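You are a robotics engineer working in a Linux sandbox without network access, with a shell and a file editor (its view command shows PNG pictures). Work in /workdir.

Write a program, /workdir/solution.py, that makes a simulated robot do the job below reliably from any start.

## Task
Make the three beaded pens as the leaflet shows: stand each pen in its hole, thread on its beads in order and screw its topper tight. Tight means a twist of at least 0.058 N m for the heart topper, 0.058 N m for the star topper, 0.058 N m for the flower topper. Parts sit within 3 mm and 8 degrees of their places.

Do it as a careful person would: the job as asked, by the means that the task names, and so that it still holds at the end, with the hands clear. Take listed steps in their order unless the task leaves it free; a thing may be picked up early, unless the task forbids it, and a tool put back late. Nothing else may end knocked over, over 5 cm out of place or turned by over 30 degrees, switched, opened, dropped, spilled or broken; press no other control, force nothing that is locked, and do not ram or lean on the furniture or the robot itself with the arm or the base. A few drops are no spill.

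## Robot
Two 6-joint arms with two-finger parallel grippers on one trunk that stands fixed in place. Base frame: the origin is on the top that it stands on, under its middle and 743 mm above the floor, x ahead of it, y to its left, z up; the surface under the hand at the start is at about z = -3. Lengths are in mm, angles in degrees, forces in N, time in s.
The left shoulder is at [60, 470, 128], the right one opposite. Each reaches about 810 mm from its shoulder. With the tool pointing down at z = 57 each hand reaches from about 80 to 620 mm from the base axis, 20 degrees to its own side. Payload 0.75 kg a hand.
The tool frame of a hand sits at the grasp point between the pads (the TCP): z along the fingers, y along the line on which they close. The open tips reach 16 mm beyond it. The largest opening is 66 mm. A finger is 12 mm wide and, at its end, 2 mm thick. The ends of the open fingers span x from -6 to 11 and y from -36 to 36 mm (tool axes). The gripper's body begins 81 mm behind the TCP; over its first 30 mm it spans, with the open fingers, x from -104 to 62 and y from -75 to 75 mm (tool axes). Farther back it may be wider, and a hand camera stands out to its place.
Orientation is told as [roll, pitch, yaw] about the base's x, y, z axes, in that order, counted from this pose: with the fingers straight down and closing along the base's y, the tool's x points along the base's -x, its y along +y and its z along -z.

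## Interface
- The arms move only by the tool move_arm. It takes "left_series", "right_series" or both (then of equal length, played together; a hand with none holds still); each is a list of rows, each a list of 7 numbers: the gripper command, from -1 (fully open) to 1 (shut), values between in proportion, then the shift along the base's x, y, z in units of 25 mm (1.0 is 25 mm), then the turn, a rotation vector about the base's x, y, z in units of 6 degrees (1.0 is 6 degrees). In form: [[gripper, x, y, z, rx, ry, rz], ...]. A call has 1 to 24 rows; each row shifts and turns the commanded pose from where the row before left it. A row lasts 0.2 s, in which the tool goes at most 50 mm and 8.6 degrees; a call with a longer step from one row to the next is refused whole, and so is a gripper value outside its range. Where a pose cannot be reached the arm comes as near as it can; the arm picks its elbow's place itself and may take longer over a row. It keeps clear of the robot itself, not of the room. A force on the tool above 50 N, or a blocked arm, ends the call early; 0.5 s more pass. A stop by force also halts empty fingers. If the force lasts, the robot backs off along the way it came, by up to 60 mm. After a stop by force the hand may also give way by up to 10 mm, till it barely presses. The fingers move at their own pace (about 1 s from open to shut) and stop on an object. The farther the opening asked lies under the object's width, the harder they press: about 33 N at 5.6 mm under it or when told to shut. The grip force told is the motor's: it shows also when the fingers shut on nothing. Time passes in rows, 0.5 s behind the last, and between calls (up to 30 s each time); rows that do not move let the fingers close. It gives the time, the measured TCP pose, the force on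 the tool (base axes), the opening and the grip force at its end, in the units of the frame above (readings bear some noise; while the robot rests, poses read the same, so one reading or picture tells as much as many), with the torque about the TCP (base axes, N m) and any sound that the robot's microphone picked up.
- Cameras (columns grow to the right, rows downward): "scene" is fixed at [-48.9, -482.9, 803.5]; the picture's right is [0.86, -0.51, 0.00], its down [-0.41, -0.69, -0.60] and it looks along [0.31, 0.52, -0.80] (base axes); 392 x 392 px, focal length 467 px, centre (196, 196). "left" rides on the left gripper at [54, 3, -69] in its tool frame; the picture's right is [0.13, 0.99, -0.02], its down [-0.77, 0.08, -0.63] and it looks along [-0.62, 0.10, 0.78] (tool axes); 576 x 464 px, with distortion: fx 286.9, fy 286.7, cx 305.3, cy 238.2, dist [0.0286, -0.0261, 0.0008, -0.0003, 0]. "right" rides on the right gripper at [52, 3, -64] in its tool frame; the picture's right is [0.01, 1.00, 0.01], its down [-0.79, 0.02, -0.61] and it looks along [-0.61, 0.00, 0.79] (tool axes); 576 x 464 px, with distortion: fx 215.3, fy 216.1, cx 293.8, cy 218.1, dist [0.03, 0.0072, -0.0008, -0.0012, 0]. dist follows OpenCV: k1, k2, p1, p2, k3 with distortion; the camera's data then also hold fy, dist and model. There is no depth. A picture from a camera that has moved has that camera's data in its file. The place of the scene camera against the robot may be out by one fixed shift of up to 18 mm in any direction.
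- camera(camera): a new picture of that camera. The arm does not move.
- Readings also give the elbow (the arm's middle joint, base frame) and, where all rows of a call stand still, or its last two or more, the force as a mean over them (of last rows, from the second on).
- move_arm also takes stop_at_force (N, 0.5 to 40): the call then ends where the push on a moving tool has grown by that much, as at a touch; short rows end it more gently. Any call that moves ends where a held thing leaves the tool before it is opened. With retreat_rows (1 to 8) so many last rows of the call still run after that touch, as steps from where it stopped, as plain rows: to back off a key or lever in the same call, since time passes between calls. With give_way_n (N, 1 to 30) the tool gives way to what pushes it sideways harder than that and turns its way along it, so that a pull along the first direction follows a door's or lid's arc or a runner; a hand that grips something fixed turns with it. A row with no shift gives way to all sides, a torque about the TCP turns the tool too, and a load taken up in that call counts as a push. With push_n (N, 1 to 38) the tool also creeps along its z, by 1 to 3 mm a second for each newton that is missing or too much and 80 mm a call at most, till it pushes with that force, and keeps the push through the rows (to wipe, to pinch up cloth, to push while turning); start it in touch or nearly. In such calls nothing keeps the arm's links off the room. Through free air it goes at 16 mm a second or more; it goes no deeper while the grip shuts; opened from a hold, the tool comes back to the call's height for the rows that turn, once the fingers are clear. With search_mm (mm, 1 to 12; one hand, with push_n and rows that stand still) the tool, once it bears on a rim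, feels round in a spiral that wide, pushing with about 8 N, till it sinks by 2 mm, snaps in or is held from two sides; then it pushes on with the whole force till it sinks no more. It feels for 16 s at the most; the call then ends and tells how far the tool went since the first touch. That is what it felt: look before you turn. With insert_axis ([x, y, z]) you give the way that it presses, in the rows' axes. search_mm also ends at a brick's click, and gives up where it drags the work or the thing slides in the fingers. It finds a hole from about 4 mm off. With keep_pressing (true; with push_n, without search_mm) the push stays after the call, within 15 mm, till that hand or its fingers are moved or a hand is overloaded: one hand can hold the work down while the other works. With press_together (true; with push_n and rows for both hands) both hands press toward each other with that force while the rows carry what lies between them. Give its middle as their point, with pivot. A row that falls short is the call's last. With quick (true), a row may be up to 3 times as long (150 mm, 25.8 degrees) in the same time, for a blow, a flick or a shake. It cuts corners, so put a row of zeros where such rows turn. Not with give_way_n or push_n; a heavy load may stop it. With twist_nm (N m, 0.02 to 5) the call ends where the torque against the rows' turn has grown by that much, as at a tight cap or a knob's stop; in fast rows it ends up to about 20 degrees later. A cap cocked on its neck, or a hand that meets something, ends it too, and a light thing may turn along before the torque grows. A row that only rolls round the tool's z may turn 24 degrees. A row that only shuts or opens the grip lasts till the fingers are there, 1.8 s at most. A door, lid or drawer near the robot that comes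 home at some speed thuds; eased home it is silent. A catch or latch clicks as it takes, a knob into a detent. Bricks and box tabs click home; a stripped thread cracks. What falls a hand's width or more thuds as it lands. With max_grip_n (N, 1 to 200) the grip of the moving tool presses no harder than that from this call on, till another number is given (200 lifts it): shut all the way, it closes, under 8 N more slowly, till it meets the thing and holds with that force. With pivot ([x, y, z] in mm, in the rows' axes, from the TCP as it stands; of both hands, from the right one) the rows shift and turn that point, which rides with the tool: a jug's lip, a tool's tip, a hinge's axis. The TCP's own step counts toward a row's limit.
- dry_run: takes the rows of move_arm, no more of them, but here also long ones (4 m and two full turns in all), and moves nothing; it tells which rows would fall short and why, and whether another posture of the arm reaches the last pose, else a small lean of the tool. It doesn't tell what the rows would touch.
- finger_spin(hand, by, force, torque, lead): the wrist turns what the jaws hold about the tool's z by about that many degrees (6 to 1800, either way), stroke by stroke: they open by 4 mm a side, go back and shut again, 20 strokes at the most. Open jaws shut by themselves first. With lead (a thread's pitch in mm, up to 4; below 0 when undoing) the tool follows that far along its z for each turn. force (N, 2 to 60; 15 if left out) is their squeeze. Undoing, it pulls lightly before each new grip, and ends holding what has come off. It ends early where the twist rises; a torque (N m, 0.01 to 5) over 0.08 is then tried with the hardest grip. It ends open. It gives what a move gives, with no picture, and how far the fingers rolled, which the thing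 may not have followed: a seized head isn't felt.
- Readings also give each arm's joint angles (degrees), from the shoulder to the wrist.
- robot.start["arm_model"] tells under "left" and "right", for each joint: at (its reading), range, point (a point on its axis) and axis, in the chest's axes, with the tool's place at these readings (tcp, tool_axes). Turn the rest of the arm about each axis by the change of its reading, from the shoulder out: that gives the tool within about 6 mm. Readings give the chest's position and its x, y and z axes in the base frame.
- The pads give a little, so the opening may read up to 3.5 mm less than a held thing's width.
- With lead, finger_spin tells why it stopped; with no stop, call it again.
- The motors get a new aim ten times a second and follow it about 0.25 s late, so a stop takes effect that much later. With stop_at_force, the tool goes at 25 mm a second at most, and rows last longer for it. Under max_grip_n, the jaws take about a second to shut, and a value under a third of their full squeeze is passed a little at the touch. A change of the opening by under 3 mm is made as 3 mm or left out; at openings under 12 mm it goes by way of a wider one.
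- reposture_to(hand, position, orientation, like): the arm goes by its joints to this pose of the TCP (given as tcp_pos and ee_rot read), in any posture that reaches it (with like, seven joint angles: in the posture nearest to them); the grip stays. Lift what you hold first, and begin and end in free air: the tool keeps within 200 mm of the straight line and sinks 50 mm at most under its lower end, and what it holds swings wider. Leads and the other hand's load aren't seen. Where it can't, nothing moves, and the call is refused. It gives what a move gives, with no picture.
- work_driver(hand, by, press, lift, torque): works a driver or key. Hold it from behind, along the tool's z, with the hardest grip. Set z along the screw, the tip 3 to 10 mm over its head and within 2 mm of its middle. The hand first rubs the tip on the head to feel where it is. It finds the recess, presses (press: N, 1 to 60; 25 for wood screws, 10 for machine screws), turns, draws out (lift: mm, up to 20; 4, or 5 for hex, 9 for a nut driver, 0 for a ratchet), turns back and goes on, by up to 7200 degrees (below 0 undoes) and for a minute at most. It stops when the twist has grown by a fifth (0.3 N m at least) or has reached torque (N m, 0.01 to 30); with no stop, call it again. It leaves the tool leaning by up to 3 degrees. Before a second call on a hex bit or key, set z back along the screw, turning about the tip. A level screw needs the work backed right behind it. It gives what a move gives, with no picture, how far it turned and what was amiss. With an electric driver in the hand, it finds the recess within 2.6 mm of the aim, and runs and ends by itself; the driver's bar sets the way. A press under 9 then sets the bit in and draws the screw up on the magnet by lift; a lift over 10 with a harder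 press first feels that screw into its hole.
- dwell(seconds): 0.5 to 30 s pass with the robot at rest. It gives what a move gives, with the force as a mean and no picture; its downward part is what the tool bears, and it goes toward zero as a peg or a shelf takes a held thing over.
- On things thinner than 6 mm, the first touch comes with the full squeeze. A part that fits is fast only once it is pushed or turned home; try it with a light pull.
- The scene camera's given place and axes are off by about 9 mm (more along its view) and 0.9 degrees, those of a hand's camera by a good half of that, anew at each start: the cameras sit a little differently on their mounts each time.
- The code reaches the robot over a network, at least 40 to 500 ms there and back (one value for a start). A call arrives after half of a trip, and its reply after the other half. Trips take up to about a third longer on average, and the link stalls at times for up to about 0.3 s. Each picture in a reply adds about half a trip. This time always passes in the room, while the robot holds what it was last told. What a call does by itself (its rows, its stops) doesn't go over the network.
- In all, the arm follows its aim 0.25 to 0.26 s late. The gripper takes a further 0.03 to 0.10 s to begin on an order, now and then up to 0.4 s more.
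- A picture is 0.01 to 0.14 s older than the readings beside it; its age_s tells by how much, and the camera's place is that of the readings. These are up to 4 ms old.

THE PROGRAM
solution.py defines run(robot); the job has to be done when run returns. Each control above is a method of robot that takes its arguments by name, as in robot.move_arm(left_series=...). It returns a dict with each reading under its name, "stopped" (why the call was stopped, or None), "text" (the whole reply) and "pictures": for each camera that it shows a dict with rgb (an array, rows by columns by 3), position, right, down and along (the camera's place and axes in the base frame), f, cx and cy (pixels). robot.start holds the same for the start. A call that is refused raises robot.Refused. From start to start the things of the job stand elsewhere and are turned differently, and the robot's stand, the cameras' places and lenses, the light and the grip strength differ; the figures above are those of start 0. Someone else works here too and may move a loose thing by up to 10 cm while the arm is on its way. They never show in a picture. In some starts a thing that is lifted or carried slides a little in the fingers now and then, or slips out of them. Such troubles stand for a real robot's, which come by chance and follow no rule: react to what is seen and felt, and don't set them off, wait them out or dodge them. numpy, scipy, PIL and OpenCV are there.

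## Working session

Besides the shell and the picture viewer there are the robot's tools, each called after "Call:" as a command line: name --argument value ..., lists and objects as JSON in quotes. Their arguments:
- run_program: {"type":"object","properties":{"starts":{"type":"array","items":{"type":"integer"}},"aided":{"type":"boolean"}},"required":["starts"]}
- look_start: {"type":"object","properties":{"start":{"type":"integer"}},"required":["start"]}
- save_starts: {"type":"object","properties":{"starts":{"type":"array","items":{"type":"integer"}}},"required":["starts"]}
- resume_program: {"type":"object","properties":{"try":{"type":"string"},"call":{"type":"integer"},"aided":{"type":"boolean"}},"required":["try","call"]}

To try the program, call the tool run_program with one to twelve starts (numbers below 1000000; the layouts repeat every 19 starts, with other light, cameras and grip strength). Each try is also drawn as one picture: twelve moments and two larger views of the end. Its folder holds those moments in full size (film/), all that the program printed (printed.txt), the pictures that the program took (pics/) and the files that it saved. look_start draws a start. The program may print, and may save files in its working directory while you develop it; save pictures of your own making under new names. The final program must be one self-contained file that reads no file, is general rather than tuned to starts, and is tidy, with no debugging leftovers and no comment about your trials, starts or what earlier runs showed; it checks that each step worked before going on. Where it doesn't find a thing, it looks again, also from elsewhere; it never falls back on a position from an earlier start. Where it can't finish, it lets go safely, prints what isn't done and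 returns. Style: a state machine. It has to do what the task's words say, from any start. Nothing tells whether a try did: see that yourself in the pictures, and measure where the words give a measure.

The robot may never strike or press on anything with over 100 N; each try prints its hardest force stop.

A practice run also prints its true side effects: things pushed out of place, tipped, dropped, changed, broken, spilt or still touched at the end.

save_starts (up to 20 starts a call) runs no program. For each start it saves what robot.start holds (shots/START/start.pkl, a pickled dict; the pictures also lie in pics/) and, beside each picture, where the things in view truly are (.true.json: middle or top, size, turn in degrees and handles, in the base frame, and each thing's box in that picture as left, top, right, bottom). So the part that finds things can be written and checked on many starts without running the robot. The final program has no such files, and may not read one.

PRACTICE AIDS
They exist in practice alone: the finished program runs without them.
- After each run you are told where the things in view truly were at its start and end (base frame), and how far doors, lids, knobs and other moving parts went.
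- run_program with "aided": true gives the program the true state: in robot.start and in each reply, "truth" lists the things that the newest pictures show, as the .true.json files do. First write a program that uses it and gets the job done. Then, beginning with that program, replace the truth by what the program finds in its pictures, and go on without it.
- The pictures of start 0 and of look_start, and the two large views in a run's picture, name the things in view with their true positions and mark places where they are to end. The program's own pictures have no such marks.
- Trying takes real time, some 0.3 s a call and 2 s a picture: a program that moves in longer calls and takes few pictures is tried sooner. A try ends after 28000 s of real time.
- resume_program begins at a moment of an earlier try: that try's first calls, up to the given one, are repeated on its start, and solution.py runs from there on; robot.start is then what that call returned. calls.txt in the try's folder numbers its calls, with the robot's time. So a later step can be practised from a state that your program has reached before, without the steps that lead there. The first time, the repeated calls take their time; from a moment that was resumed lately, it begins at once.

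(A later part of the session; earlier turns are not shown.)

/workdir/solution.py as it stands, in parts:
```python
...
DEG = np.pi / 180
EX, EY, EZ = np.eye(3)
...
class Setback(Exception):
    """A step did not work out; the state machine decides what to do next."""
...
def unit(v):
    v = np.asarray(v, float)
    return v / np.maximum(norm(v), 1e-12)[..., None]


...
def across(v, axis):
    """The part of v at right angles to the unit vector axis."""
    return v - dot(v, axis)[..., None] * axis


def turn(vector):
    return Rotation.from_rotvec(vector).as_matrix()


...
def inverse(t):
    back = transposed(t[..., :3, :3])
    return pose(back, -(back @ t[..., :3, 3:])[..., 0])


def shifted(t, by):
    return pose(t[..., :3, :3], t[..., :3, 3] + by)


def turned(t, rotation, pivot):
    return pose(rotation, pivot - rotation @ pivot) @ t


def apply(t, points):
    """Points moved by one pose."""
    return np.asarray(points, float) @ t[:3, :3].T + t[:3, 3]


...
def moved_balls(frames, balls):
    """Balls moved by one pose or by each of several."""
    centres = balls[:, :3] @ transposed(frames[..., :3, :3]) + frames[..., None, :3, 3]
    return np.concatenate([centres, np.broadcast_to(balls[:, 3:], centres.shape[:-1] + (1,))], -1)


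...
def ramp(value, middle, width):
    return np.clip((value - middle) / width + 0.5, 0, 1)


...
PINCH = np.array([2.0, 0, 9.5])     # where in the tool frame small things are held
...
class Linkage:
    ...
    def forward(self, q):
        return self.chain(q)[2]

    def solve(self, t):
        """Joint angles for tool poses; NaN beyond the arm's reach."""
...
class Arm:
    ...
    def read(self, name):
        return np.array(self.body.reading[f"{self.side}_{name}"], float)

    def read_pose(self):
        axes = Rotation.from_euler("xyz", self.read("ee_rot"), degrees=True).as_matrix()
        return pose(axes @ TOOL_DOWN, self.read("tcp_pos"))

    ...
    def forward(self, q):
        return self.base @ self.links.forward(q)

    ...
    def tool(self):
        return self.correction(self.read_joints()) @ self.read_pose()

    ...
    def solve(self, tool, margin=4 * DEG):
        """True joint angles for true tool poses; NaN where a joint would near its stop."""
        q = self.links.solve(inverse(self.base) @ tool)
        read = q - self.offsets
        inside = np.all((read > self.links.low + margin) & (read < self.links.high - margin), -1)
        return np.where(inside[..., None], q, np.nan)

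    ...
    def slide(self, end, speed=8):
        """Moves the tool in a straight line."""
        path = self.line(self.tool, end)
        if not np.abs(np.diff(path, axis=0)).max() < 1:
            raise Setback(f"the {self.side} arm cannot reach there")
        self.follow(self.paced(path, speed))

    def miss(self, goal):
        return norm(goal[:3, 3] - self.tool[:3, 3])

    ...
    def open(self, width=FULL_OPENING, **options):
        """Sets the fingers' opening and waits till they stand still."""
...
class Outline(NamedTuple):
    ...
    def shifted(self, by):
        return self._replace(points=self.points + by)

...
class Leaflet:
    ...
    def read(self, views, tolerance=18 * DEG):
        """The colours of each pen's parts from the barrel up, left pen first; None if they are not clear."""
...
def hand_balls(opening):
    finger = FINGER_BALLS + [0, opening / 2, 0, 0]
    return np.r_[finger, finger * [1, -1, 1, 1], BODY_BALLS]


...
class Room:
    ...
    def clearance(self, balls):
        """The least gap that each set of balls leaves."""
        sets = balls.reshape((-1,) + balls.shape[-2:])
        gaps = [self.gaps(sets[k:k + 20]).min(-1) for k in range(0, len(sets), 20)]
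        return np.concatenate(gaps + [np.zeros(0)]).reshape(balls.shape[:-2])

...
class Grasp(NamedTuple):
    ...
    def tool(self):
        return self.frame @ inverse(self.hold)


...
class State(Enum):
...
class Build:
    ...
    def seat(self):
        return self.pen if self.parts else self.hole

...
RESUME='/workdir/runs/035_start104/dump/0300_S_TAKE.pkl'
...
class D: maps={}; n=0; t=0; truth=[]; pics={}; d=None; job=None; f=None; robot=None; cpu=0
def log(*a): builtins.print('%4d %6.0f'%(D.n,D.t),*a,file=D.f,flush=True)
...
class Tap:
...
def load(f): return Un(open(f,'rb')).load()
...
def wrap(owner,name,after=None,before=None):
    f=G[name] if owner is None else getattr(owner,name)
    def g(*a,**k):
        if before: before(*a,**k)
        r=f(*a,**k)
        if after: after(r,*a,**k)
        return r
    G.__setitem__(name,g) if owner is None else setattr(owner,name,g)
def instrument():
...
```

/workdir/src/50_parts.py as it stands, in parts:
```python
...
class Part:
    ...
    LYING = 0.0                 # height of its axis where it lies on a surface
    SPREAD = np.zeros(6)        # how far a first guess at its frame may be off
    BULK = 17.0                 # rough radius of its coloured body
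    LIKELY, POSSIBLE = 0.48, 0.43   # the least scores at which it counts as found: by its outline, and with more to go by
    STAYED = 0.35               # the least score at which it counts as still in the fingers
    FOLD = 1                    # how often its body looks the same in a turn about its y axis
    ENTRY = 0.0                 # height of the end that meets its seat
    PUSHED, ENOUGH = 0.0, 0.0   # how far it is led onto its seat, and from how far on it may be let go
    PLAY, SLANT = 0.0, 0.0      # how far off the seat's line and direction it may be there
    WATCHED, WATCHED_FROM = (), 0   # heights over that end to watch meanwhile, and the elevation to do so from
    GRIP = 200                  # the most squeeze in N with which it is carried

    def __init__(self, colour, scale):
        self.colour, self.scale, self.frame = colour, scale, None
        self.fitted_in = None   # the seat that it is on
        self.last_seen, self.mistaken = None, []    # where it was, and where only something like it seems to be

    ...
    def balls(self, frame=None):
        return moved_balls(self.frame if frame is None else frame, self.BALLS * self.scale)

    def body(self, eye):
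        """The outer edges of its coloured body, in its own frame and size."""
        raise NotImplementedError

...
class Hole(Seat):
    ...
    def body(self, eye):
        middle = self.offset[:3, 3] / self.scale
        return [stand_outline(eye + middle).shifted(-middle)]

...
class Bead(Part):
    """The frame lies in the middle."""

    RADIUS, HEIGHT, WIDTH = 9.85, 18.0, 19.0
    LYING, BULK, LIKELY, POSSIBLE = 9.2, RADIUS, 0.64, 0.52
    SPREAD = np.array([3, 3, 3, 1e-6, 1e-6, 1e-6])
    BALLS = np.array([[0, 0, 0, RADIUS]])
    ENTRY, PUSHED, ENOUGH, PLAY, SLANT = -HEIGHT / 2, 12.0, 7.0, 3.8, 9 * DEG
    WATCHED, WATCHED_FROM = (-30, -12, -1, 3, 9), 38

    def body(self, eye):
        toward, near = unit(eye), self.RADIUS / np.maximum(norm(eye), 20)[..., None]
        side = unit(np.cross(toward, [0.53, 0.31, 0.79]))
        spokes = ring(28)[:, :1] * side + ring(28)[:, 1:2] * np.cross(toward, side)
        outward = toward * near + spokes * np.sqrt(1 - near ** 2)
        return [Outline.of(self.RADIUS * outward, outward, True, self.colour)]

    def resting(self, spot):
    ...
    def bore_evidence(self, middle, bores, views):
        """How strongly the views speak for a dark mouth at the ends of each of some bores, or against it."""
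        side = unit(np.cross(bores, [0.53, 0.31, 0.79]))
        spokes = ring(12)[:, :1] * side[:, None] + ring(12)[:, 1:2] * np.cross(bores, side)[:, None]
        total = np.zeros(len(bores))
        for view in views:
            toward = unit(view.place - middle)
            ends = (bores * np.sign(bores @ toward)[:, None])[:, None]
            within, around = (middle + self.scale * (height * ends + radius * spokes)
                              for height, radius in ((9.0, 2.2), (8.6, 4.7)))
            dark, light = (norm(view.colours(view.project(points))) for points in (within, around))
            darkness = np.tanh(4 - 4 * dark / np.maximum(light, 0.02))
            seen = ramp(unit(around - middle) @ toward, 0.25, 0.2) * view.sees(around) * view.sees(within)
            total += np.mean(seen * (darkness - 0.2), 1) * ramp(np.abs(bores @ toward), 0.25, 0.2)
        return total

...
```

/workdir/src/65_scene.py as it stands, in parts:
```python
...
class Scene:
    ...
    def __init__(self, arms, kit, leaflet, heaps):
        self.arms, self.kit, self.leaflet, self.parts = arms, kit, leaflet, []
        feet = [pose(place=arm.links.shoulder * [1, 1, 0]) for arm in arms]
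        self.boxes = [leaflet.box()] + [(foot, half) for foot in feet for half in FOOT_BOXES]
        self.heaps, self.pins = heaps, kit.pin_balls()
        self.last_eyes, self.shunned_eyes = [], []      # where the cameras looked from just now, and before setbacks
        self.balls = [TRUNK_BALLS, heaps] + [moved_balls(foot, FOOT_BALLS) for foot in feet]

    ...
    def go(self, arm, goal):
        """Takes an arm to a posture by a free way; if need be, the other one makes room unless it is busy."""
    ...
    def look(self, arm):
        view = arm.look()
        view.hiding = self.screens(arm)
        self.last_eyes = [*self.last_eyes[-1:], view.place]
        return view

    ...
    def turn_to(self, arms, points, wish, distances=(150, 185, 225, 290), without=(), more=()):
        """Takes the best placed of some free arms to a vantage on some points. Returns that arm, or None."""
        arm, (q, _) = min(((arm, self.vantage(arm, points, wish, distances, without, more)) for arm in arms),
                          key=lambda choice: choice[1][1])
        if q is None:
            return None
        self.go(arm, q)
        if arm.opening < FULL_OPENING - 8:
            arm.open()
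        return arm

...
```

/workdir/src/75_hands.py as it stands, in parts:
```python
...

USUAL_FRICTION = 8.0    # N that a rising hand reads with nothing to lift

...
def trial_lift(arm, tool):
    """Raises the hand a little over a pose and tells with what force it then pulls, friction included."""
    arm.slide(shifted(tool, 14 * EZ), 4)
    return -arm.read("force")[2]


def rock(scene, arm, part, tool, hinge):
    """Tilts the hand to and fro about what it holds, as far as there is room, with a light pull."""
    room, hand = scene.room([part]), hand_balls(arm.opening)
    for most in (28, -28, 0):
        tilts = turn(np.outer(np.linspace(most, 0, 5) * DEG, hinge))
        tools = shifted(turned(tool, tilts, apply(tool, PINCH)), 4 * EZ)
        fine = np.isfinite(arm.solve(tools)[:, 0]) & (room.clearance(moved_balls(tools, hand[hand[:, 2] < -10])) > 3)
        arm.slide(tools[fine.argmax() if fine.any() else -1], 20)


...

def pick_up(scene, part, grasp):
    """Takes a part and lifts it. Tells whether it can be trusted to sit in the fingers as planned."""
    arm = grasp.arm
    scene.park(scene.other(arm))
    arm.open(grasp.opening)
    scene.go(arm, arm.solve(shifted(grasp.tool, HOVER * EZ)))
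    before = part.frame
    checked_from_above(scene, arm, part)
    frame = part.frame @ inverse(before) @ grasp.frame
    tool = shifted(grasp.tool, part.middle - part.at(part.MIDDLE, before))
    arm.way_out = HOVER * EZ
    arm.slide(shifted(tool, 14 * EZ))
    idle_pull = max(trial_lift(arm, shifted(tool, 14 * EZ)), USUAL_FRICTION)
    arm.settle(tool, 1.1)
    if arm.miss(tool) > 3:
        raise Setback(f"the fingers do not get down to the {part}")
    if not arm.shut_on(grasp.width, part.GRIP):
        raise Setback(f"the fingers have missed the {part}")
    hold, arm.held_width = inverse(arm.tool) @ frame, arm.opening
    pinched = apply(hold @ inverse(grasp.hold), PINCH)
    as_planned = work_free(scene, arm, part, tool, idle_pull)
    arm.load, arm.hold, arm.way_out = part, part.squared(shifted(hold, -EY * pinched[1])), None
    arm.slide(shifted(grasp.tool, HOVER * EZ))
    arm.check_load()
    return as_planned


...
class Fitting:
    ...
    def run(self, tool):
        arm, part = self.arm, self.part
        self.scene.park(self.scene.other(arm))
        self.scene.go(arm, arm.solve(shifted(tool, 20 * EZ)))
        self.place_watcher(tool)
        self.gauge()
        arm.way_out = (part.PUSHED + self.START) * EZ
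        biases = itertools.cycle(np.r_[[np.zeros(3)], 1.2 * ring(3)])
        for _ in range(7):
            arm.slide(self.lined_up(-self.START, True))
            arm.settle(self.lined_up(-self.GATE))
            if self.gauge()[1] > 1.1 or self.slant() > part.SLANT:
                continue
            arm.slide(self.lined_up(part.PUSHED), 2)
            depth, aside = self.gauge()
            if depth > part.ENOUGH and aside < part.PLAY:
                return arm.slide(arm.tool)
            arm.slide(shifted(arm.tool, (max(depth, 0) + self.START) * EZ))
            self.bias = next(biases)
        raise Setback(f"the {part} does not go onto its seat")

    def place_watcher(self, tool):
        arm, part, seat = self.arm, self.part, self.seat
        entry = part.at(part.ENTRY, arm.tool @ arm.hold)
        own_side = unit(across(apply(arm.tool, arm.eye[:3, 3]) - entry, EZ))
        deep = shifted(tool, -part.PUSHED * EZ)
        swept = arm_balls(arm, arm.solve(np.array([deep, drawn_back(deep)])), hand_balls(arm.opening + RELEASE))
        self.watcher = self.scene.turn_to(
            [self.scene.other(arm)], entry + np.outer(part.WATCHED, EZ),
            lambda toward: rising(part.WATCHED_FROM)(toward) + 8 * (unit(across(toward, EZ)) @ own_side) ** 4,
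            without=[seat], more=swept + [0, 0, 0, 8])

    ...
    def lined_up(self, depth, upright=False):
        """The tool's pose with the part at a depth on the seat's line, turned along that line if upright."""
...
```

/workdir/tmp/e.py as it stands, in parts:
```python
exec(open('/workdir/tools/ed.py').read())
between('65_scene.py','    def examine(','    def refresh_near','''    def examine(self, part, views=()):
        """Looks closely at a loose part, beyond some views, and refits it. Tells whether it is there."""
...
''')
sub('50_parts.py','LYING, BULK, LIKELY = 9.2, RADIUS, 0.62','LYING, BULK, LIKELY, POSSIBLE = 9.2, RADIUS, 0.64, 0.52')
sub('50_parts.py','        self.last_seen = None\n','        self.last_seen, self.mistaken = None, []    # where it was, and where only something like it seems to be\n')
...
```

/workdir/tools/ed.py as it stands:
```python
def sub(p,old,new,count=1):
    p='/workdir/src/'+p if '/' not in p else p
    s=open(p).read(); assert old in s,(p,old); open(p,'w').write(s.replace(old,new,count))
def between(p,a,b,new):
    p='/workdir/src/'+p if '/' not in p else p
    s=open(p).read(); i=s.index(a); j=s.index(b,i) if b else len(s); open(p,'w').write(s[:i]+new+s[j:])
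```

```bash
cd /workdir && python3 - <<'E'
exec(open('tools/ed.py').read())
sub('50_parts.py','''        """How strongly the views speak for a dark mouth at the ends of each of some bores, or against it."""''',
'''        """How strongly the views speak for a dark mouth at the ends of each of some bores, or against it.

        The near side of a mouth counts most, for its far wall may be lit.
        """''')
sub('50_parts.py',"((9.0, 2.2), (8.6, 4.7))","((9.0, 2.5), (8.9, 4.0))")
sub('50_parts.py',"""            total += np.mean(seen * (darkness - 0.2), 1) * ramp""","""            weights = 1.6 * seen * ramp(spokes @ toward, 0, 1.33)
            total += np.mean(weights * (darkness - 0.2), 1) * ramp""")
sub('50_parts.py',"""    PLAY, SLANT = 0.0, 0.0  ""","""    HALTS = ()                  # depths on that way at which the hand feels whether it is jammed
    PLAY, SLANT = 0.0, 0.0  """)
sub('50_parts.py',"""    WATCHED, WATCHED_FROM = (-30, -12, -1, 3, 9), 38
""","""    HALTS, WATCHED, WATCHED_FROM = (5.5,), (-30, -12, -1, 3, 9), 38
""")
sub('75_hands.py',"""            arm.slide(self.lined_up(part.PUSHED), 2)
""","""            self.push()
""")
sub('75_hands.py',"""    def place_watcher(self, tool):""",'''    def push(self):
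        """Leads the part onto its seat, but no farther once the hand is held up."""
        for goal in [self.lined_up(depth) for depth in (*self.part.HALTS, self.part.PUSHED)]:
            self.arm.slide(goal, 2)
            if (self.arm.tool - goal)[:3, 3] @ self.seat.axis > 3.5:
                return

    def place_watcher(self, tool):''')
between('75_hands.py',"def rock(","def pick_up(",'''def rock(scene, arm, part, tool, hinge, lift):
    """Turns the hand to and fro about what it holds, as far as there is room, pulling as if to raise it by lift."""
    room, hand, held = scene.room([part]), hand_balls(arm.opening), part.balls(inverse(tool) @ part.frame)
    for most in (26, -26, 0):
        tilts = turn(np.outer(np.linspace(most, 0, 7) * DEG, hinge))
        tools = shifted(turned(tool, tilts, apply(tool, PINCH)), lift * EZ)
        hand_gaps, part_gaps = (room.clearance(moved_balls(tools, balls)) for balls in (hand[hand[:, 2] < -10], held))
        fine = np.isfinite(arm.solve(tools)[:, 0]) & (hand_gaps > 3) & (part_gaps > part_gaps[-1] - 3)
        arm.slide(tools[fine.argmax() if fine.any() else -1], 20)


def work_free(scene, arm, part, tool, idle_pull):
    """Lifts a part a little and tells whether it came at once.

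    If it is caught, the hand twists till the pads sit well and then rocks it loose.
    """
    side = unit(across(tool[:3, 1], EZ))
    for rocked, hinge in enumerate([EZ] + [np.cross(side, EZ), side] * 3):
        if trial_lift(arm, tool) < idle_pull + 6 and arm.miss(tool) > 7:
            return not rocked
        rock(scene, arm, part, tool, hinge, TRIAL_LIFT * bool(rocked))
    arm.slide(tool, 4)
    raise Setback(f"the {part} does not come free")


''')
sub('75_hands.py',"""USUAL_FRICTION = 8.0 ""","""TRIAL_LIFT = 14.0
USUAL_FRICTION = 8.0 """)
sub('75_hands.py',"14 * EZ","TRIAL_LIFT * EZ",9)
sub('65_scene.py',"""        self.last_eyes = [*self.last_eyes[-1:], view.place]
""","")
sub('65_scene.py',"""            return None
        self.go(arm, q)
""","""            return None
        self.last_eyes = [*self.last_eyes[-1:], (arm.forward(q) @ arm.eye)[:3, 3]]
        self.go(arm, q)
""")
sub('65_scene.py',"# where the cameras looked from just now, and before setbacks","# the newest vantages, and those before setbacks")
E
grep -n "TRIAL_LIFT" src/*.py; cat > exp/r100.py <<'E'
def run(robot):
    D.f=open('log.txt','w'); D.jf=open('joints.txt','w'); instrument()
    D.n=659; D.robot=Tap(robot); D.job,D.d=load(RESUME); job=D.job; job.body.reading=robot.start
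    for a in job.arms: a.aim,a.aim_known,a.grip=a.read_pose(),False,-1.0
    job.part.frame=None; job.part.last_seen=np.array([-50,380,5.])
    wrap(Scene,'go',None,lambda s,a,g:log('  go',a.side,a.forward(g)[:3,3],np.degrees(g)))
    job.run(State.SEEK)
E
./build.sh runs/035_start100/dump/0523_S_LOCATE.pkl; cat exp/r100.py >> solution.py
```

```text
src/75_hands.py:4:TRIAL_LIFT = 14.0
src/75_hands.py:25:    arm.slide(shifted(tool, TRIAL_LIFT * EZ), 4)
src/75_hands.py:49:        rock(scene, arm, part, tool, hinge, TRIAL_LIFT * bool(rocked))
src/75_hands.py:65:    arm.slide(shifted(tool, TRIAL_LIFT * EZ))
src/75_hands.py:66:    idle_pull = max(trial_lift(arm, shifted(tool, TRIAL_LIFT * EZ)), USUAL_FRICTION)
```

Call:
resume_program --try "034_start100" --call 659 --aided true

```text
start 100: the program ran to its end; ended at 2648 s after 507 calls; force stops 0; side effects: none; picture: runs/045_start100/film.png
truly, at the start (base frame, mm): pink pen middle [303.0, 277.0, 18.0], turned -85.0 degrees; white bead middle [374.0, -265.0, 1.0], turned 176.0 degrees; red bead middle [470.0, -162.0, 13.0], turned 64.0 degrees; pink bead middle [164.0, -3.0, 1.0], turned 1.0 degrees; purple pen middle [308.0, 223.0, 18.0], turned -85.0 degrees; blue bead middle [214.0, -42.0, 1.0], turned 77.0 degrees; white bead middle [408.0, -55.0, 13.0], turned 1.0 degrees; purple bead middle [293.0, -208.0, 13.0], turned -2.0 degrees; teal pen middle [298.0, 332.0, 18.0], turned -85.0 degrees; yellow bead middle [424.0, 15.0, 13.0], turned -148.0 degrees; teal bead middle [235.0, -166.0, 1.0], turned -170.0 degrees; white bead middle [299.0, -114.0, 13.0], turned 141.0 degrees; heart topper middle [284.0, 70.0, 10.0], turned 26.0 degrees; star topper middle [233.0, 155.0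, 10.0], turned -161.0 degrees; flower topper middle [145.0, -32.0, -2.0], turned 31.0 degrees; pen stand middle [350.0, 69.0, 25.0], turned -85.0 degrees
truly, at the end (base frame, mm): pink pen middle [339.0, 147.0, 83.0], turned 107.0 degrees; white bead middle [352.0, 10.0, 140.0], turned 69.0 degrees; red bead middle [333.0, 148.0, 123.0], turned -22.0 degrees; purple pen middle [348.0, 78.0, 83.0], turned -34.0 degrees; blue bead middle [348.0, 79.0, 104.0], turned -37.0 degrees; white bead middle [333.0, 148.0, 103.0], turned -80.0 degrees; purple bead middle [349.0, 80.0, 140.0], turned 61.0 degrees; teal pen middle [353.0, 9.0, 83.0], turned -152.0 degrees; yellow bead middle [353.0, 9.0, 104.0], turned -163.0 degrees; teal bead middle [352.0, 10.0, 122.0], turned -149.0 degrees; white bead middle [349.0, 79.0, 122.0], turned 7.0 degrees; heart topper middle [284.0, 72.0, 10.0], turned 26.0 degrees; star topper middle [349.0, 81.0, 168.0], turned 96.0 degrees; flower topper middle [352.0, 11.0, 168.0], turned -85.0 degrees; blue towel middle [472.0, -409.0, 16.0], its own corners [[384.0, -365.0, -6.0], [463.0, -503.0, -6.0], [415.0, -501.0, 29.0], [568.0, -273.0, -6.0]], 25% lying open; pen stand middle [347.0, 77.0, 25.0], turned -85.0 degrees
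not done: fit the pink bead, fit the heart topper, tighten the heart topper, turn the heart topper to the front
```

```bash
cd /workdir && ls && wc -l src/*.py && cat build.sh && ls runs | tail -30 && tail -80 runs/045_start100/log.txt
```

```text
build.sh
exp
pics
runs
shots
solution.py
src
start0
tmp
tools
   139 src/00_head.py
    45 src/05_colours.py
   317 src/10_arm.py
   248 src/20_camera.py
   151 src/30_fit.py
   126 src/40_kit.py
    67 src/45_leaflet.py
   567 src/50_parts.py
    91 src/55_chart.py
   145 src/60_room.py
   193 src/65_scene.py
   175 src/70_plan.py
   275 src/75_hands.py
   352 src/80_job.py
  2891 total
#!/bin/bash
# build.sh [final | resume-file]
cd /workdir
cat src/*.py | cat -s | python3 -c "
import sys,re
s=sys.stdin.read()
s=re.sub(r'\n+(?=(class |def |# -----))',lambda m:'\n\n\n',s)
s=re.sub(r'(# -----[^\n]*)\n+',r'\1\n\n',s)
s=re.sub(r'(\n    [^\n]*)\n\n(?=[A-Z#])',r'\1\n\n\n',s)
sys.stdout.write(s)" > solution.py
if [ "$1" != final ]; then echo "RESUME='${1:+/workdir/$1}'" >> solution.py; cat exp/dbg.py >> solution.py; fi
python3 -m pyflakes solution.py 2>/dev/null | head; python3 -c "import ast;ast.parse(open('solution.py').read())"
032_start49
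032_start50
032_start51
032_start52
032_start53
032_start56
032_start60
033_start53
034_start100
034_start101
034_start102
034_start103
034_start104
034_start105
034_start106
034_start107
034_start108
034_start109
035_start100
035_start104
036_start104
037_start104
038_start104
039_start104
040_start104
041_start104
042_start104
043_start104
044_start104
045_start100
 873   2019 TIGHTEN flower topper cpu 29 mem 598
 873   2019   go left [249.3 378.4 279.6] [ 25.4 -27.2 106.1  -0.  101.1  25.4]
 875   2042   go right [383.1 -22.3  93.7] [37.2 45.  62.1 54.1 83.9 73.5]
 880   2058   go left [300.9 111.7 273.7] [ 53.6 -14.2 109.1   7.9  37.5 -10.3]
 883   2063   go left [302.5  -1.6 238.4] [ 78.8  34.8  48.8 -48.2  97.1  87.9]
 885   2068     refound stand 0.58 
 885   2068     refound teal pen 0.81 [356.3   8.   82.4] tilt 1 | err [-0.3  1.2  0.1] tilt 2
 885   2068     refound flower topper 0.69 [354.7   8.3 169.8] tilt 2 | err [ 1.1 -0.4 -0.4] tilt 2
 886   2072   go left [354.5   8.6 214.4] [ 57.3  42.3  27.2   0.1 104.8  97.4]
 889   2078   above [354.4   8.8 169.8] tilt 2 | err [ 0.8  0.  -0.4] tilt 2
 894   2089   settled [ 0.1  0.3 -1.4]
 4 1 0 0 5 6 4 2 3 4 | -4 911   2117   STAND [-1.  2.  0. -1.]
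 0 4 -2 4 | 0 4 7 11 4 | 5 5 2 4 10 | 5 7 3 4 3 | 2 11 9 1 8 | 6 2 3 7 7 | 8 0 8 -2 11 | 9 18 15 17
 976   2252 PRINT the flower topper is tight at 0.13 N m
 981   2261   go left [249.3 378.4 279.6] [ 25.4 -27.2 106.1  -0.  101.1  25.4]
 982   2266   go right [ 250.2 -379.7  280.1] [ 25.3 -27.2 106.1   0.  101.1  25.3]
 983   2270 LOCATE star topper cpu 32 mem 598
 983   2270   go left [220.5 197.7  70. ] [ 59.1  -6.7 130.4   0.5  44.1  -1.1]
 986   2276   go left [218.4 123.9  70. ] [ 68.9  16.7  99.4  -7.2  73.7 146.5]
 989   2283     refound star topper 0.84 [236.  156.1   9.3] tilt 91 | err [0.4 0.3 0. ] tilt 90
 989   2283 TAKE star topper cpu 32 mem 598
 989   2283   grasp left cost 1.1 z [-0. -0. -1.] y [ 0.9  0.3 -0. ] open 45 [236.  156.    9.3] tilt 91 | err [0.4 0.3 0. ] tilt 90
 990   2285   go left [234.2 161.6  59.4] [ 60.1   7.5 114.1   0.6  58.3 -11.8]
 993   2295   above [235.9 156.4   9.3] tilt 91 | err [0.3 0.6 0. ] tilt 90
 995   2299   lift 9.7 by 15.0
 996   2302   settled [-0.3  0.   0.8]
 999   2307   lift 10.2 by 13.0
1000   2309   held 27.9 exp 29.0
1000   2309 FIT star topper cpu 32 mem 598
1000   2309   go left [340.2  67.8 200.1] [ 78.7  33.8  85.3 -86.4  98.  -61.5]
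1002   2319   go right [376.3 -19.1 235. ] [ 44.3  25.9  59.6  31.7  77.3 -63.1]
1006   2326     refound star topper 0.73 [350.4  71.9 193.8] tilt 0 | err [ 0.8  0.1 -0.4] tilt 1
1006   2326     refound purple pen 0.77 [349.2  78.6  82.3] tilt 2 | err [ 0.6 -0.2  0. ] tilt 2
1006   2326   gauge depth -19.7 aside 9.4 slant 1.5 right [350.4  71.9 193.9] tilt 0 | err [ 0.8  0.1 -0.4] tilt 1
1012   2339   settled [-0.1  0.5 -1.1]
1014   2339     refound star topper 0.74 [347.8  81.1 175.4] tilt 0 | err [ 0.2  0.4 -0.9] tilt 1
1014   2339     refound purple pen 0.77 [349.3  78.8  82.3] tilt 2 | err [0.7 0.  0. ] tilt 2
1014   2339   gauge depth -1.5 aside 0.6 slant 1.4 right [347.8  81.1 175.4] tilt 0 | err [ 0.1  0.4 -0.9] tilt 1
1017   2342     refound star topper 0.75 [347.8  81.5 169.1] tilt 2 | err [ 0.2  0.7 -1.1] tilt 2
1017   2342     refound purple pen 0.81 [349.   79.3  82.2] tilt 2 | err [ 0.4  0.5 -0. ] tilt 2
1017   2342   gauge depth 4.6 aside 0.6 slant 1.1 right [347.7  81.4 169.3] tilt 1 | err [ 0.1  0.7 -1. ] tilt 2
1020   2349 CHECK star topper cpu 35 mem 598
1020   2349   go right [362.7  28.8 239.9] [ 46.2  27.7  60.9  43.1  68.4 -66.9]
1022   2352   go left [322.2 137.1 210.8] [ 48.3  -8.7 110.3  10.2  43.3 -16.8]
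1026   2363     refound stand 0.77 
1026   2363     refound purple pen 0.86 [348.9  78.8  82.2] tilt 2 | err [ 0.3  0.  -0. ] tilt 2
1026   2363     refound star topper 0.47 [346.5  81.4 167.6] tilt 11 | err [-0.1  0.6 -2.7] tilt 2
1026   2363 TIGHTEN star topper cpu 37 mem 598
1026   2363   go left [249.3 378.4 279.6] [ 25.4 -27.2 106.1  -0.  101.1  25.4]
1028   2372   go right [309.   75.7  93.5] [ 80.7  45.   62.2 -57.2  69.5 -83.4]
1033   2388   go left [325.9 129.2 236.7] [ 47.5 -12.7 114.8  17.9  31.8 -23.6]
1035   2392   go left [388.1 113.2 236.7] [ 29.9  29.9  57.8  47.6 102.7 -98.4]
1037   2397     refound stand 0.65 
1037   2397     refound purple pen 0.72 [351.   79.8  82.7] tilt 3 | err [0.4 0.  0.4] tilt 2
1037   2397     refound star topper 0.50 [352.8  82.4 170.1] tilt 2 | err [ 0.2 -0.3 -0.2] tilt 2
1038   2400   go left [353.1  82.8 213.2] [ 51.7  26.4  55.2   2.3  97.9 164.4]
1042   2413   above [353.9  82.4 170.1] tilt 2 | err [ 1.3  0.6 -0.2] tilt 2
1051   2432   settled [ 0.4  0.6 -0.6]
 5 7 6 2 5 4 1 9 3 1 | 51068   2460   STAND [1. 2. 0. 0.]
 6 0 4 4 | 2 0 4 2 3 | 2 1 1 8 4 | 2 5 3 2 2 | 3 10 4 4 3 | 5 6 4 3 -2 | 4 5 2 3 9 | 16 17 18
1132   2593 PRINT the star topper is tight at 0.12 N m
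 21137   2604   go left [249.3 378.4 279.6] [ 25.4 -27.2 106.1  -0.  101.1  25.4]
1138   2608   go right [ 250.2 -379.7  280.1] [ 25.3 -27.2 106.1   0.  101.1  25.3]
1140   2619 FACE flower topper cpu 40 mem 598
1140   2619   go right [324.6 -47.4 216.3] [57.4  4.8 93.8  2.1 45.6 -3.7]
1143   2625   go left [333.6  56.  238.4] [ 54.7  -1.3 102.1   7.6  31.4  -9.9]
1146   2631     refound stand 0.79 
1146   2631     refound teal pen 0.76 [356.1  10.2  82.4] tilt 2 | err [ 0.5 -0.5  0.1] tilt 2
1146   2631     refound flower topper 0.81 [354.6  12.2 167.6] tilt 2 | err [-0.  -0.6  0.4] tilt 2
1146   2631 FACE star topper cpu 41 mem 598
1146   2631   go left [332.4 132.1 237.1] [ 46.2 -12.3 114.3  19.6  32.2 -25.9]
1148   2635   go right [326.8  34.8 240.3] [62.9 12.7 83.8 -3.7 35.6  5. ]
1150   2638     refound stand 0.72 
1150   2638     refound purple pen 0.71 [351.   79.9  82.6] tilt 3 | err [0.4 0.1 0.4] tilt 2
1150   2638     refound star topper 0.71 [351.9  82.7 167.8] tilt 0 | err [ 0.3 -0.1  0.5] tilt 2
1150   2638 FINISH star topper cpu 42 mem 598
1150   2638   go left [249.3 378.4 279.6] [ 25.4 -27.2 106.1  -0.  101.1  25.4]
1151   2644   go right [ 250.2 -379.7  280.1] [ 25.3 -27.2 106.1   0.  101.1  25.3]

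1152   2648 PRINT not done: fit the pink bead, fit the heart topper, tighten the heart topper, turn the heart topper to the front
```

```bash
cd /workdir && head -130 runs/045_start100/log.txt | cut -c1-200
```

```text
 659   1390 SEEK pink bead cpu 1 mem 101
 659   1390   go left [-28.9 330.9 181.8] [ 111.2  -32.7  129.3    9.3   90.8 -129.2]
 662   1394   go left [-62.3 360.4  85.5] [ 122.6  -16.1  139.2   13.    77.6 -152.4]
 664   1398   go left [-71.8 398.6  85.5] [171.6 -20.5 143.  -15.2  77.1 147.7]
 666   1401 PRINT seek: the robot refused reposture_to: it found no way there; nothing moved
 666   1401 RECOVER pink bead cpu 1 mem 127
 666   1401 SEEK pink bead cpu 1 mem 127
 666   1401   go left [ -7.2 348.  181.8] [ 102.1  -41.7  134.3   11.5   90.9 -108. ]
 670   1405   go left [-85.1 354.6  56.4] [ 137.7  -14.2  141.3    4.    64.3 -164.3]
 672   1410   go left [-27.4 344.2  61.1] [  85.4   -3.   144.5   29.4   79.9 -155.9]
 675   1415   go left [-84.4 443.5  52.9] [-151.8   10.2  139.8  -27.2   86.4  164.9]
 680   1438 PRINT seek: the robot refused reposture_to: it found no way there; nothing moved
 680   1438 RECOVER pink bead cpu 2 mem 145
 680   1438 LOCATE pink bead cpu 2 mem 145
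 680   1438   go left [-84.6 443.8  97.2] [-159.4  -16.5  141.8  -22.1   84.5  148.8]
 681   1441 PRINT locate: the robot refused reposture_to: it found no way there; nothing moved
 681   1441 RECOVER pink bead cpu 2 mem 145
 681   1441 LOCATE pink bead cpu 2 mem 145
 681   1441   go left [-88.6 343.7  50.9] [ 133.9   -2.8  133.6    5.9   72.5 -168.9]
 688   1468   go left [-16.6 334.5  52.9] [  79.8    9.9  139.9   29.8   85.6 -163.5]
 690   1473     refound pink bead 0.59 [-57.7 384.4   0.3] tilt 89 | err [-0.3  0.7  0.1] tilt 90
 690   1473   go left [-117.7  390.9   39.3] [165.1   7.3 128.9  -9.   79.  169.7]
 693   1484 PRINT locate: the robot refused reposture_to: it found no way there; nothing moved
 693   1484 RECOVER pink bead cpu 3 mem 145
 693   1484 LOCATE pink bead cpu 3 mem 145
 693   1484   go left [-77.  337.   50.8] [ 126.7   -4.3  135.4    9.1   71.4 -162.8]
 697   1494   go left [ 21.7 331.3 122.8] [  71.9  -22.   140.5   23.2   89.8 -144.2]
 699   1499     refound pink bead 0.64 [-57.8 384.6   0.4] tilt 91 | err [-0.4  0.9  0.2] tilt 90
 699   1499   go left [-82.3 500.6 100.3] [-135.9   -6.2  137.7  -22.5   92.1  157.5]
 703   1519 PRINT locate: the robot refused reposture_to: it found no way there; nothing moved
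 703   1519 RECOVER pink bead cpu 3 mem 145
 703   1519 LOCATE pink bead cpu 3 mem 145
 703   1519   go left [-64.1 346.7  74.7] [ 117.2   -3.6  133.8   15.8   82.7 -159.4]
 710   1544   go left [-88.7 343.7  50.9] [ 133.9   -2.8  133.6    5.9   72.5 -168.9]
 712   1548     refound pink bead 0.67 [-57.4 384.8   0.2] tilt 89 | err [ 0.   1.1 -0.1] tilt 90
 712   1548   go left [ 24.  330.1  62.6] [  63.1    6.9  141.4   28.4   87.4 -163.5]
 715   1553     refound pink bead 0.61 [-57.5 384.4   0.4] tilt 89 | err [-0.1  0.6  0.2] tilt 90
 715   1553   go left [-90.3 426.1  65.2] [-166.4    1.3  137.9  -23.    84.7  160.2]
 720   1576 PRINT locate: the robot refused reposture_to: it found no way there; nothing moved
 720   1576 RECOVER pink bead cpu 4 mem 145
 720   1576 LOCATE pink bead cpu 4 mem 145
 720   1576   go left [-63.9 346.5  74.7] [ 117.1   -3.6  133.8   15.7   82.7 -159.4]
 727   1602   go left [-88.4 343.5  50.9] [ 133.9   -2.8  133.6    5.8   72.5 -169. ]
 729   1606     refound pink bead 0.66 [-57.6 384.5   0.3] tilt 89 | err [-0.2  0.7  0.1] tilt 90
 729   1606   go left [-78.2 432.9  65.2] [-156.5   -3.5  144.2  -26.6   82.1  157.8]
 734   1631 PRINT locate: the robot refused reposture_to: it found no way there; nothing moved
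 734   1631 RECOVER pink bead cpu 4 mem 145
 734   1631 LOCATE pink bead cpu 4 mem 145
 734   1631   go left [-53.9 346.2  74.6] [ 109.3   -6.9  137.6   19.7   80.6 -154.4]
 741   1656   go left [-115.2  393.3   60.1] [171.    2.2 130.4 -14.1  81.2 -17.4]
 742   1659 PRINT locate: the robot refused reposture_to: it found no way there; nothing moved
 742   1659 RECOVER pink bead cpu 4 mem 145
 742   1659 LOCATE pink bead cpu 4 mem 145
 742   1659   go left [-47.  320.6  52.9] [ 101.    17.2  126.9   22.4   92.8 -165.1]
 745   1664   go left [-107.9  310.   116.1] [ 133.9  -11.9  125.8    2.9   77.7 -166.9]
 747   1668     refound pink bead 0.64 [-57.5 384.7   0.5] tilt 91 | err [-0.1  0.9  0.2] tilt 90
 747   1668   go left [-117.6  390.8   39.2] [165.    7.3 128.9  -9.   78.9 169.7]
 750   1678 PRINT locate: the robot refused reposture_to: it found no way there; nothing moved
 750   1678 RECOVER pink bead cpu 5 mem 145
 750   1678 LOCATE pink bead cpu 5 mem 145
 750   1678   go left [-16.4 334.6  53. ] [  79.7    9.9  139.9   29.8   85.6 -163.5]
 754   1688   go left [-80.3 324.1  53. ] [ 120.5   22.2  117.5   13.6   98.9 -169.9]
 756   1692     refound pink bead 0.55 [-57.8 384.7   0.3] tilt 91 | err [-0.4  1.   0.1] tilt 90
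 756   1692   go left [-90.  426.1  65.2] [-166.4    1.3  138.   -23.    84.7  160.2]
 761   1718 PRINT locate: the robot refused reposture_to: it found no way there; nothing moved
 761   1718 RECOVER pink bead cpu 5 mem 145
 761   1718 LOCATE pink bead cpu 5 mem 145
 761   1718   go left [-84.6 443.8  97.1] [-159.4  -16.5  141.8  -22.1   84.5  148.8]
 762   1721 PRINT locate: the robot refused reposture_to: it found no way there; nothing moved
 762   1721 RECOVER pink bead cpu 5 mem 145
 762   1721 LOCATE pink bead cpu 5 mem 145
 762   1721   go left [-54.  346.3  74.6] [ 109.3   -7.   137.7   19.7   80.6 -154.4]
 769   1746   go left [-16.6 334.6  52.9] [  79.8    9.9  139.9   29.8   85.6 -163.5]
 771   1750     refound pink bead 0.62 [-57.6 384.4   0.3] tilt 89 | err [-0.2  0.7  0. ] tilt 90
 771   1750   go left [-115.3  393.5   60. ] [171.    2.2 130.4 -14.1  81.2 -17.4]
 773   1756 PRINT locate: the robot refused reposture_to: it found no way there; nothing moved
 773   1756 RECOVER pink bead cpu 5 mem 145
 773   1756 LOCATE pink bead cpu 5 mem 145
 773   1756   go left [-54.  346.2  74.5] [ 109.3   -6.9  137.7   19.7   80.6 -154.4]
 776   1763   go left [-82.1 354.8  74.5] [ 132.8    0.5  128.8    7.5   85.8 -170. ]
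 778   1767     refound pink bead 0.67 [-57.6 384.8   0.4] tilt 88 | err [-0.2  1.   0.2] tilt 90
 778   1767   go left [-82.2 500.6 100.2] [-135.9   -6.2  137.8  -22.5   92.1  157.5]
 783   1791 PRINT locate: the robot refused reposture_to: it found no way there; nothing moved
 783   1791 RECOVER pink bead cpu 6 mem 145
 783   1791 LOCATE pink bead cpu 6 mem 145
 783   1791   go left [-53.9 346.5  74.7] [ 109.3   -7.   137.7   19.7   80.6 -154.4]
 790   1816   go left [-80.4 324.2  52.9] [ 120.6   22.2  117.5   13.6   98.9 -169.9]
 792   1819     refound pink bead 0.61 [-57.5 384.6   0.4] tilt 91 | err [-0.1  0.8  0.2] tilt 90
 792   1819   go left [-109.9  391.1   65.2] [166.1  10.8 124.1 -10.3  92.2 170.4]
 795   1826 PRINT locate: the robot refused reposture_to: it found no way there; nothing moved
 795   1826 RECOVER pink bead cpu 6 mem 145
 795   1826 LOCATE flower topper cpu 6 mem 145
 795   1826   go right [141.5 -72.9  62. ] [ 78.8   9.5 112.2  -1.1  46.5   4.5]
 798   1832   go right [184.2 -12.3  62. ] [  71.5   33.9   73.     8.    82.3 -140.2]
 801   1839     refound flower topper 0.91 [147.7 -29.9  -3.3] tilt 90 | err [ 0.1  0.3 -0.6] tilt 90
 801   1839 TAKE flower topper cpu 6 mem 145
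 801   1839   grasp right cost 1.2 z [-0. -0. -1.] y [-0.9 -0.5  0. ] open 41 [147.7 -29.9  -3.3] tilt 90 | err [ 0.1  0.3 -0.6] tilt 90
 801   1839   go left [249.3 378.4 279.6] [ 25.4 -27.2 106.1  -0.  101.1  25.4]
 806   1854   go right [149.2 -32.2  47. ] [ 78.4  24.2  91.8   0.3  64.4 -42.8]
 808   1859   above [148.2 -29.7  -3.3] tilt 90 | err [ 0.6  0.5 -0.6] tilt 90
 810   1863   lift 5.5 by 16.3
 811   1866   settled [ 0.3  0.1 -0. ]
 814   1870   lift 8.9 by 14.1
 815   1872   held 24.0 exp 24.8
 815   1872 FIT flower topper cpu 7 mem 145
 815   1872   go right [364.6  -8.9 197.2] [35.4 43.7 67.1 88.2 94.2 68.6]
 818   1885   go left [378.8  57.5 212.6] [ 40.3  20.2  72.4  33.9  73.1 -70.6]
 821   1890     refound flower topper 0.70 [357.8   0.9 189.2] tilt 1 | err [ 0.2  0.1 -0. ] tilt 1
 821   1890     refound teal pen 0.79 [357.2   6.7  82.1] tilt 2 | err [ 0.6 -0.1 -0.2] tilt 2
 821   1890   gauge depth -15.2 aside 9.1 slant 1.6 left [357.8   0.8 189.3] tilt 1 | err [0.2 0.  0. ] tilt 1
 823   1895   settled [ 0.2  0.  -0.6]
 825   1895     refound flower topper 0.68 [355.9   9.4 175.6] tilt 1 | err [ 0.3 -0.3  0.4] tilt 1
 825   1895     refound teal pen 0.75 [357.1   6.6  82.1] tilt 2 | err [ 0.5 -0.2 -0.1] tilt 2
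 825   1895   gauge depth -2.0 aside 0.7 slant 1.1 left [356.    9.3 175.7] tilt 1 | err [ 0.4 -0.4  0.5] tilt 1
 828   1899     refound flower topper 0.69 [356.2   8.6 170.1] tilt 2 | err [ 0.6 -0.1 -0.2] tilt 1
 828   1899     refound teal pen 0.78 [357.4   6.7  82.1] tilt 2 | err [-0.2 -0.1 -0.2] tilt 1
 828   1899   gauge depth 3.6 aside 0.6 slant 0.4 left [356.3   8.6 170.2] tilt 2 | err [ 0.7 -0.2 -0.1] tilt 1
 831   1906 CHECK flower topper cpu 10 mem 178
 831   1906   go left [336.   57.7 238.1] [ 54.3  -1.3 102.2   8.3  31.4 -10.8]
 833   1909   go right [326.9 -45.6 216. ] [57.2  5.3 93.2  2.3 45.7 -3.9]
 837   1921     refound stand 0.79 
 837   1921     refound teal pen 0.80 [357.    6.   82.1] tilt 2 | err [ 0.4  0.2 -0.1] tilt 2
 837   1921     refound flower topper 0.77 [354.6   6.7 169.9] tilt 1 | err [ 1.  -0.  -0.3] tilt 2
 837   1921 TIGHTEN flower topper cpu 11 mem 200
 837   1921   go left [249.3 378.4 279.6] [ 25.4 -27.2 106.1  -0.  101.1  25.4]
 839   1928   go right [384.5 -24.4  93.4] [37.  44.9 62.1 54.  84.  73.3]
 844   1945   go left [330.   62.8 212.2] [55.   2.9 96.6  4.3 44.5 -6.9]
 846   1949   go left [386.1  49.7 238.2] [ 35.8  28.4  59.8  48.   86.8 -84.8]
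 848   1954     refound stand 0.65 
 848   1954     refound teal pen 0.84 [356.1   7.6  82.4] tilt 1 | err [-0.5  0.9  0.1] tilt 2
```

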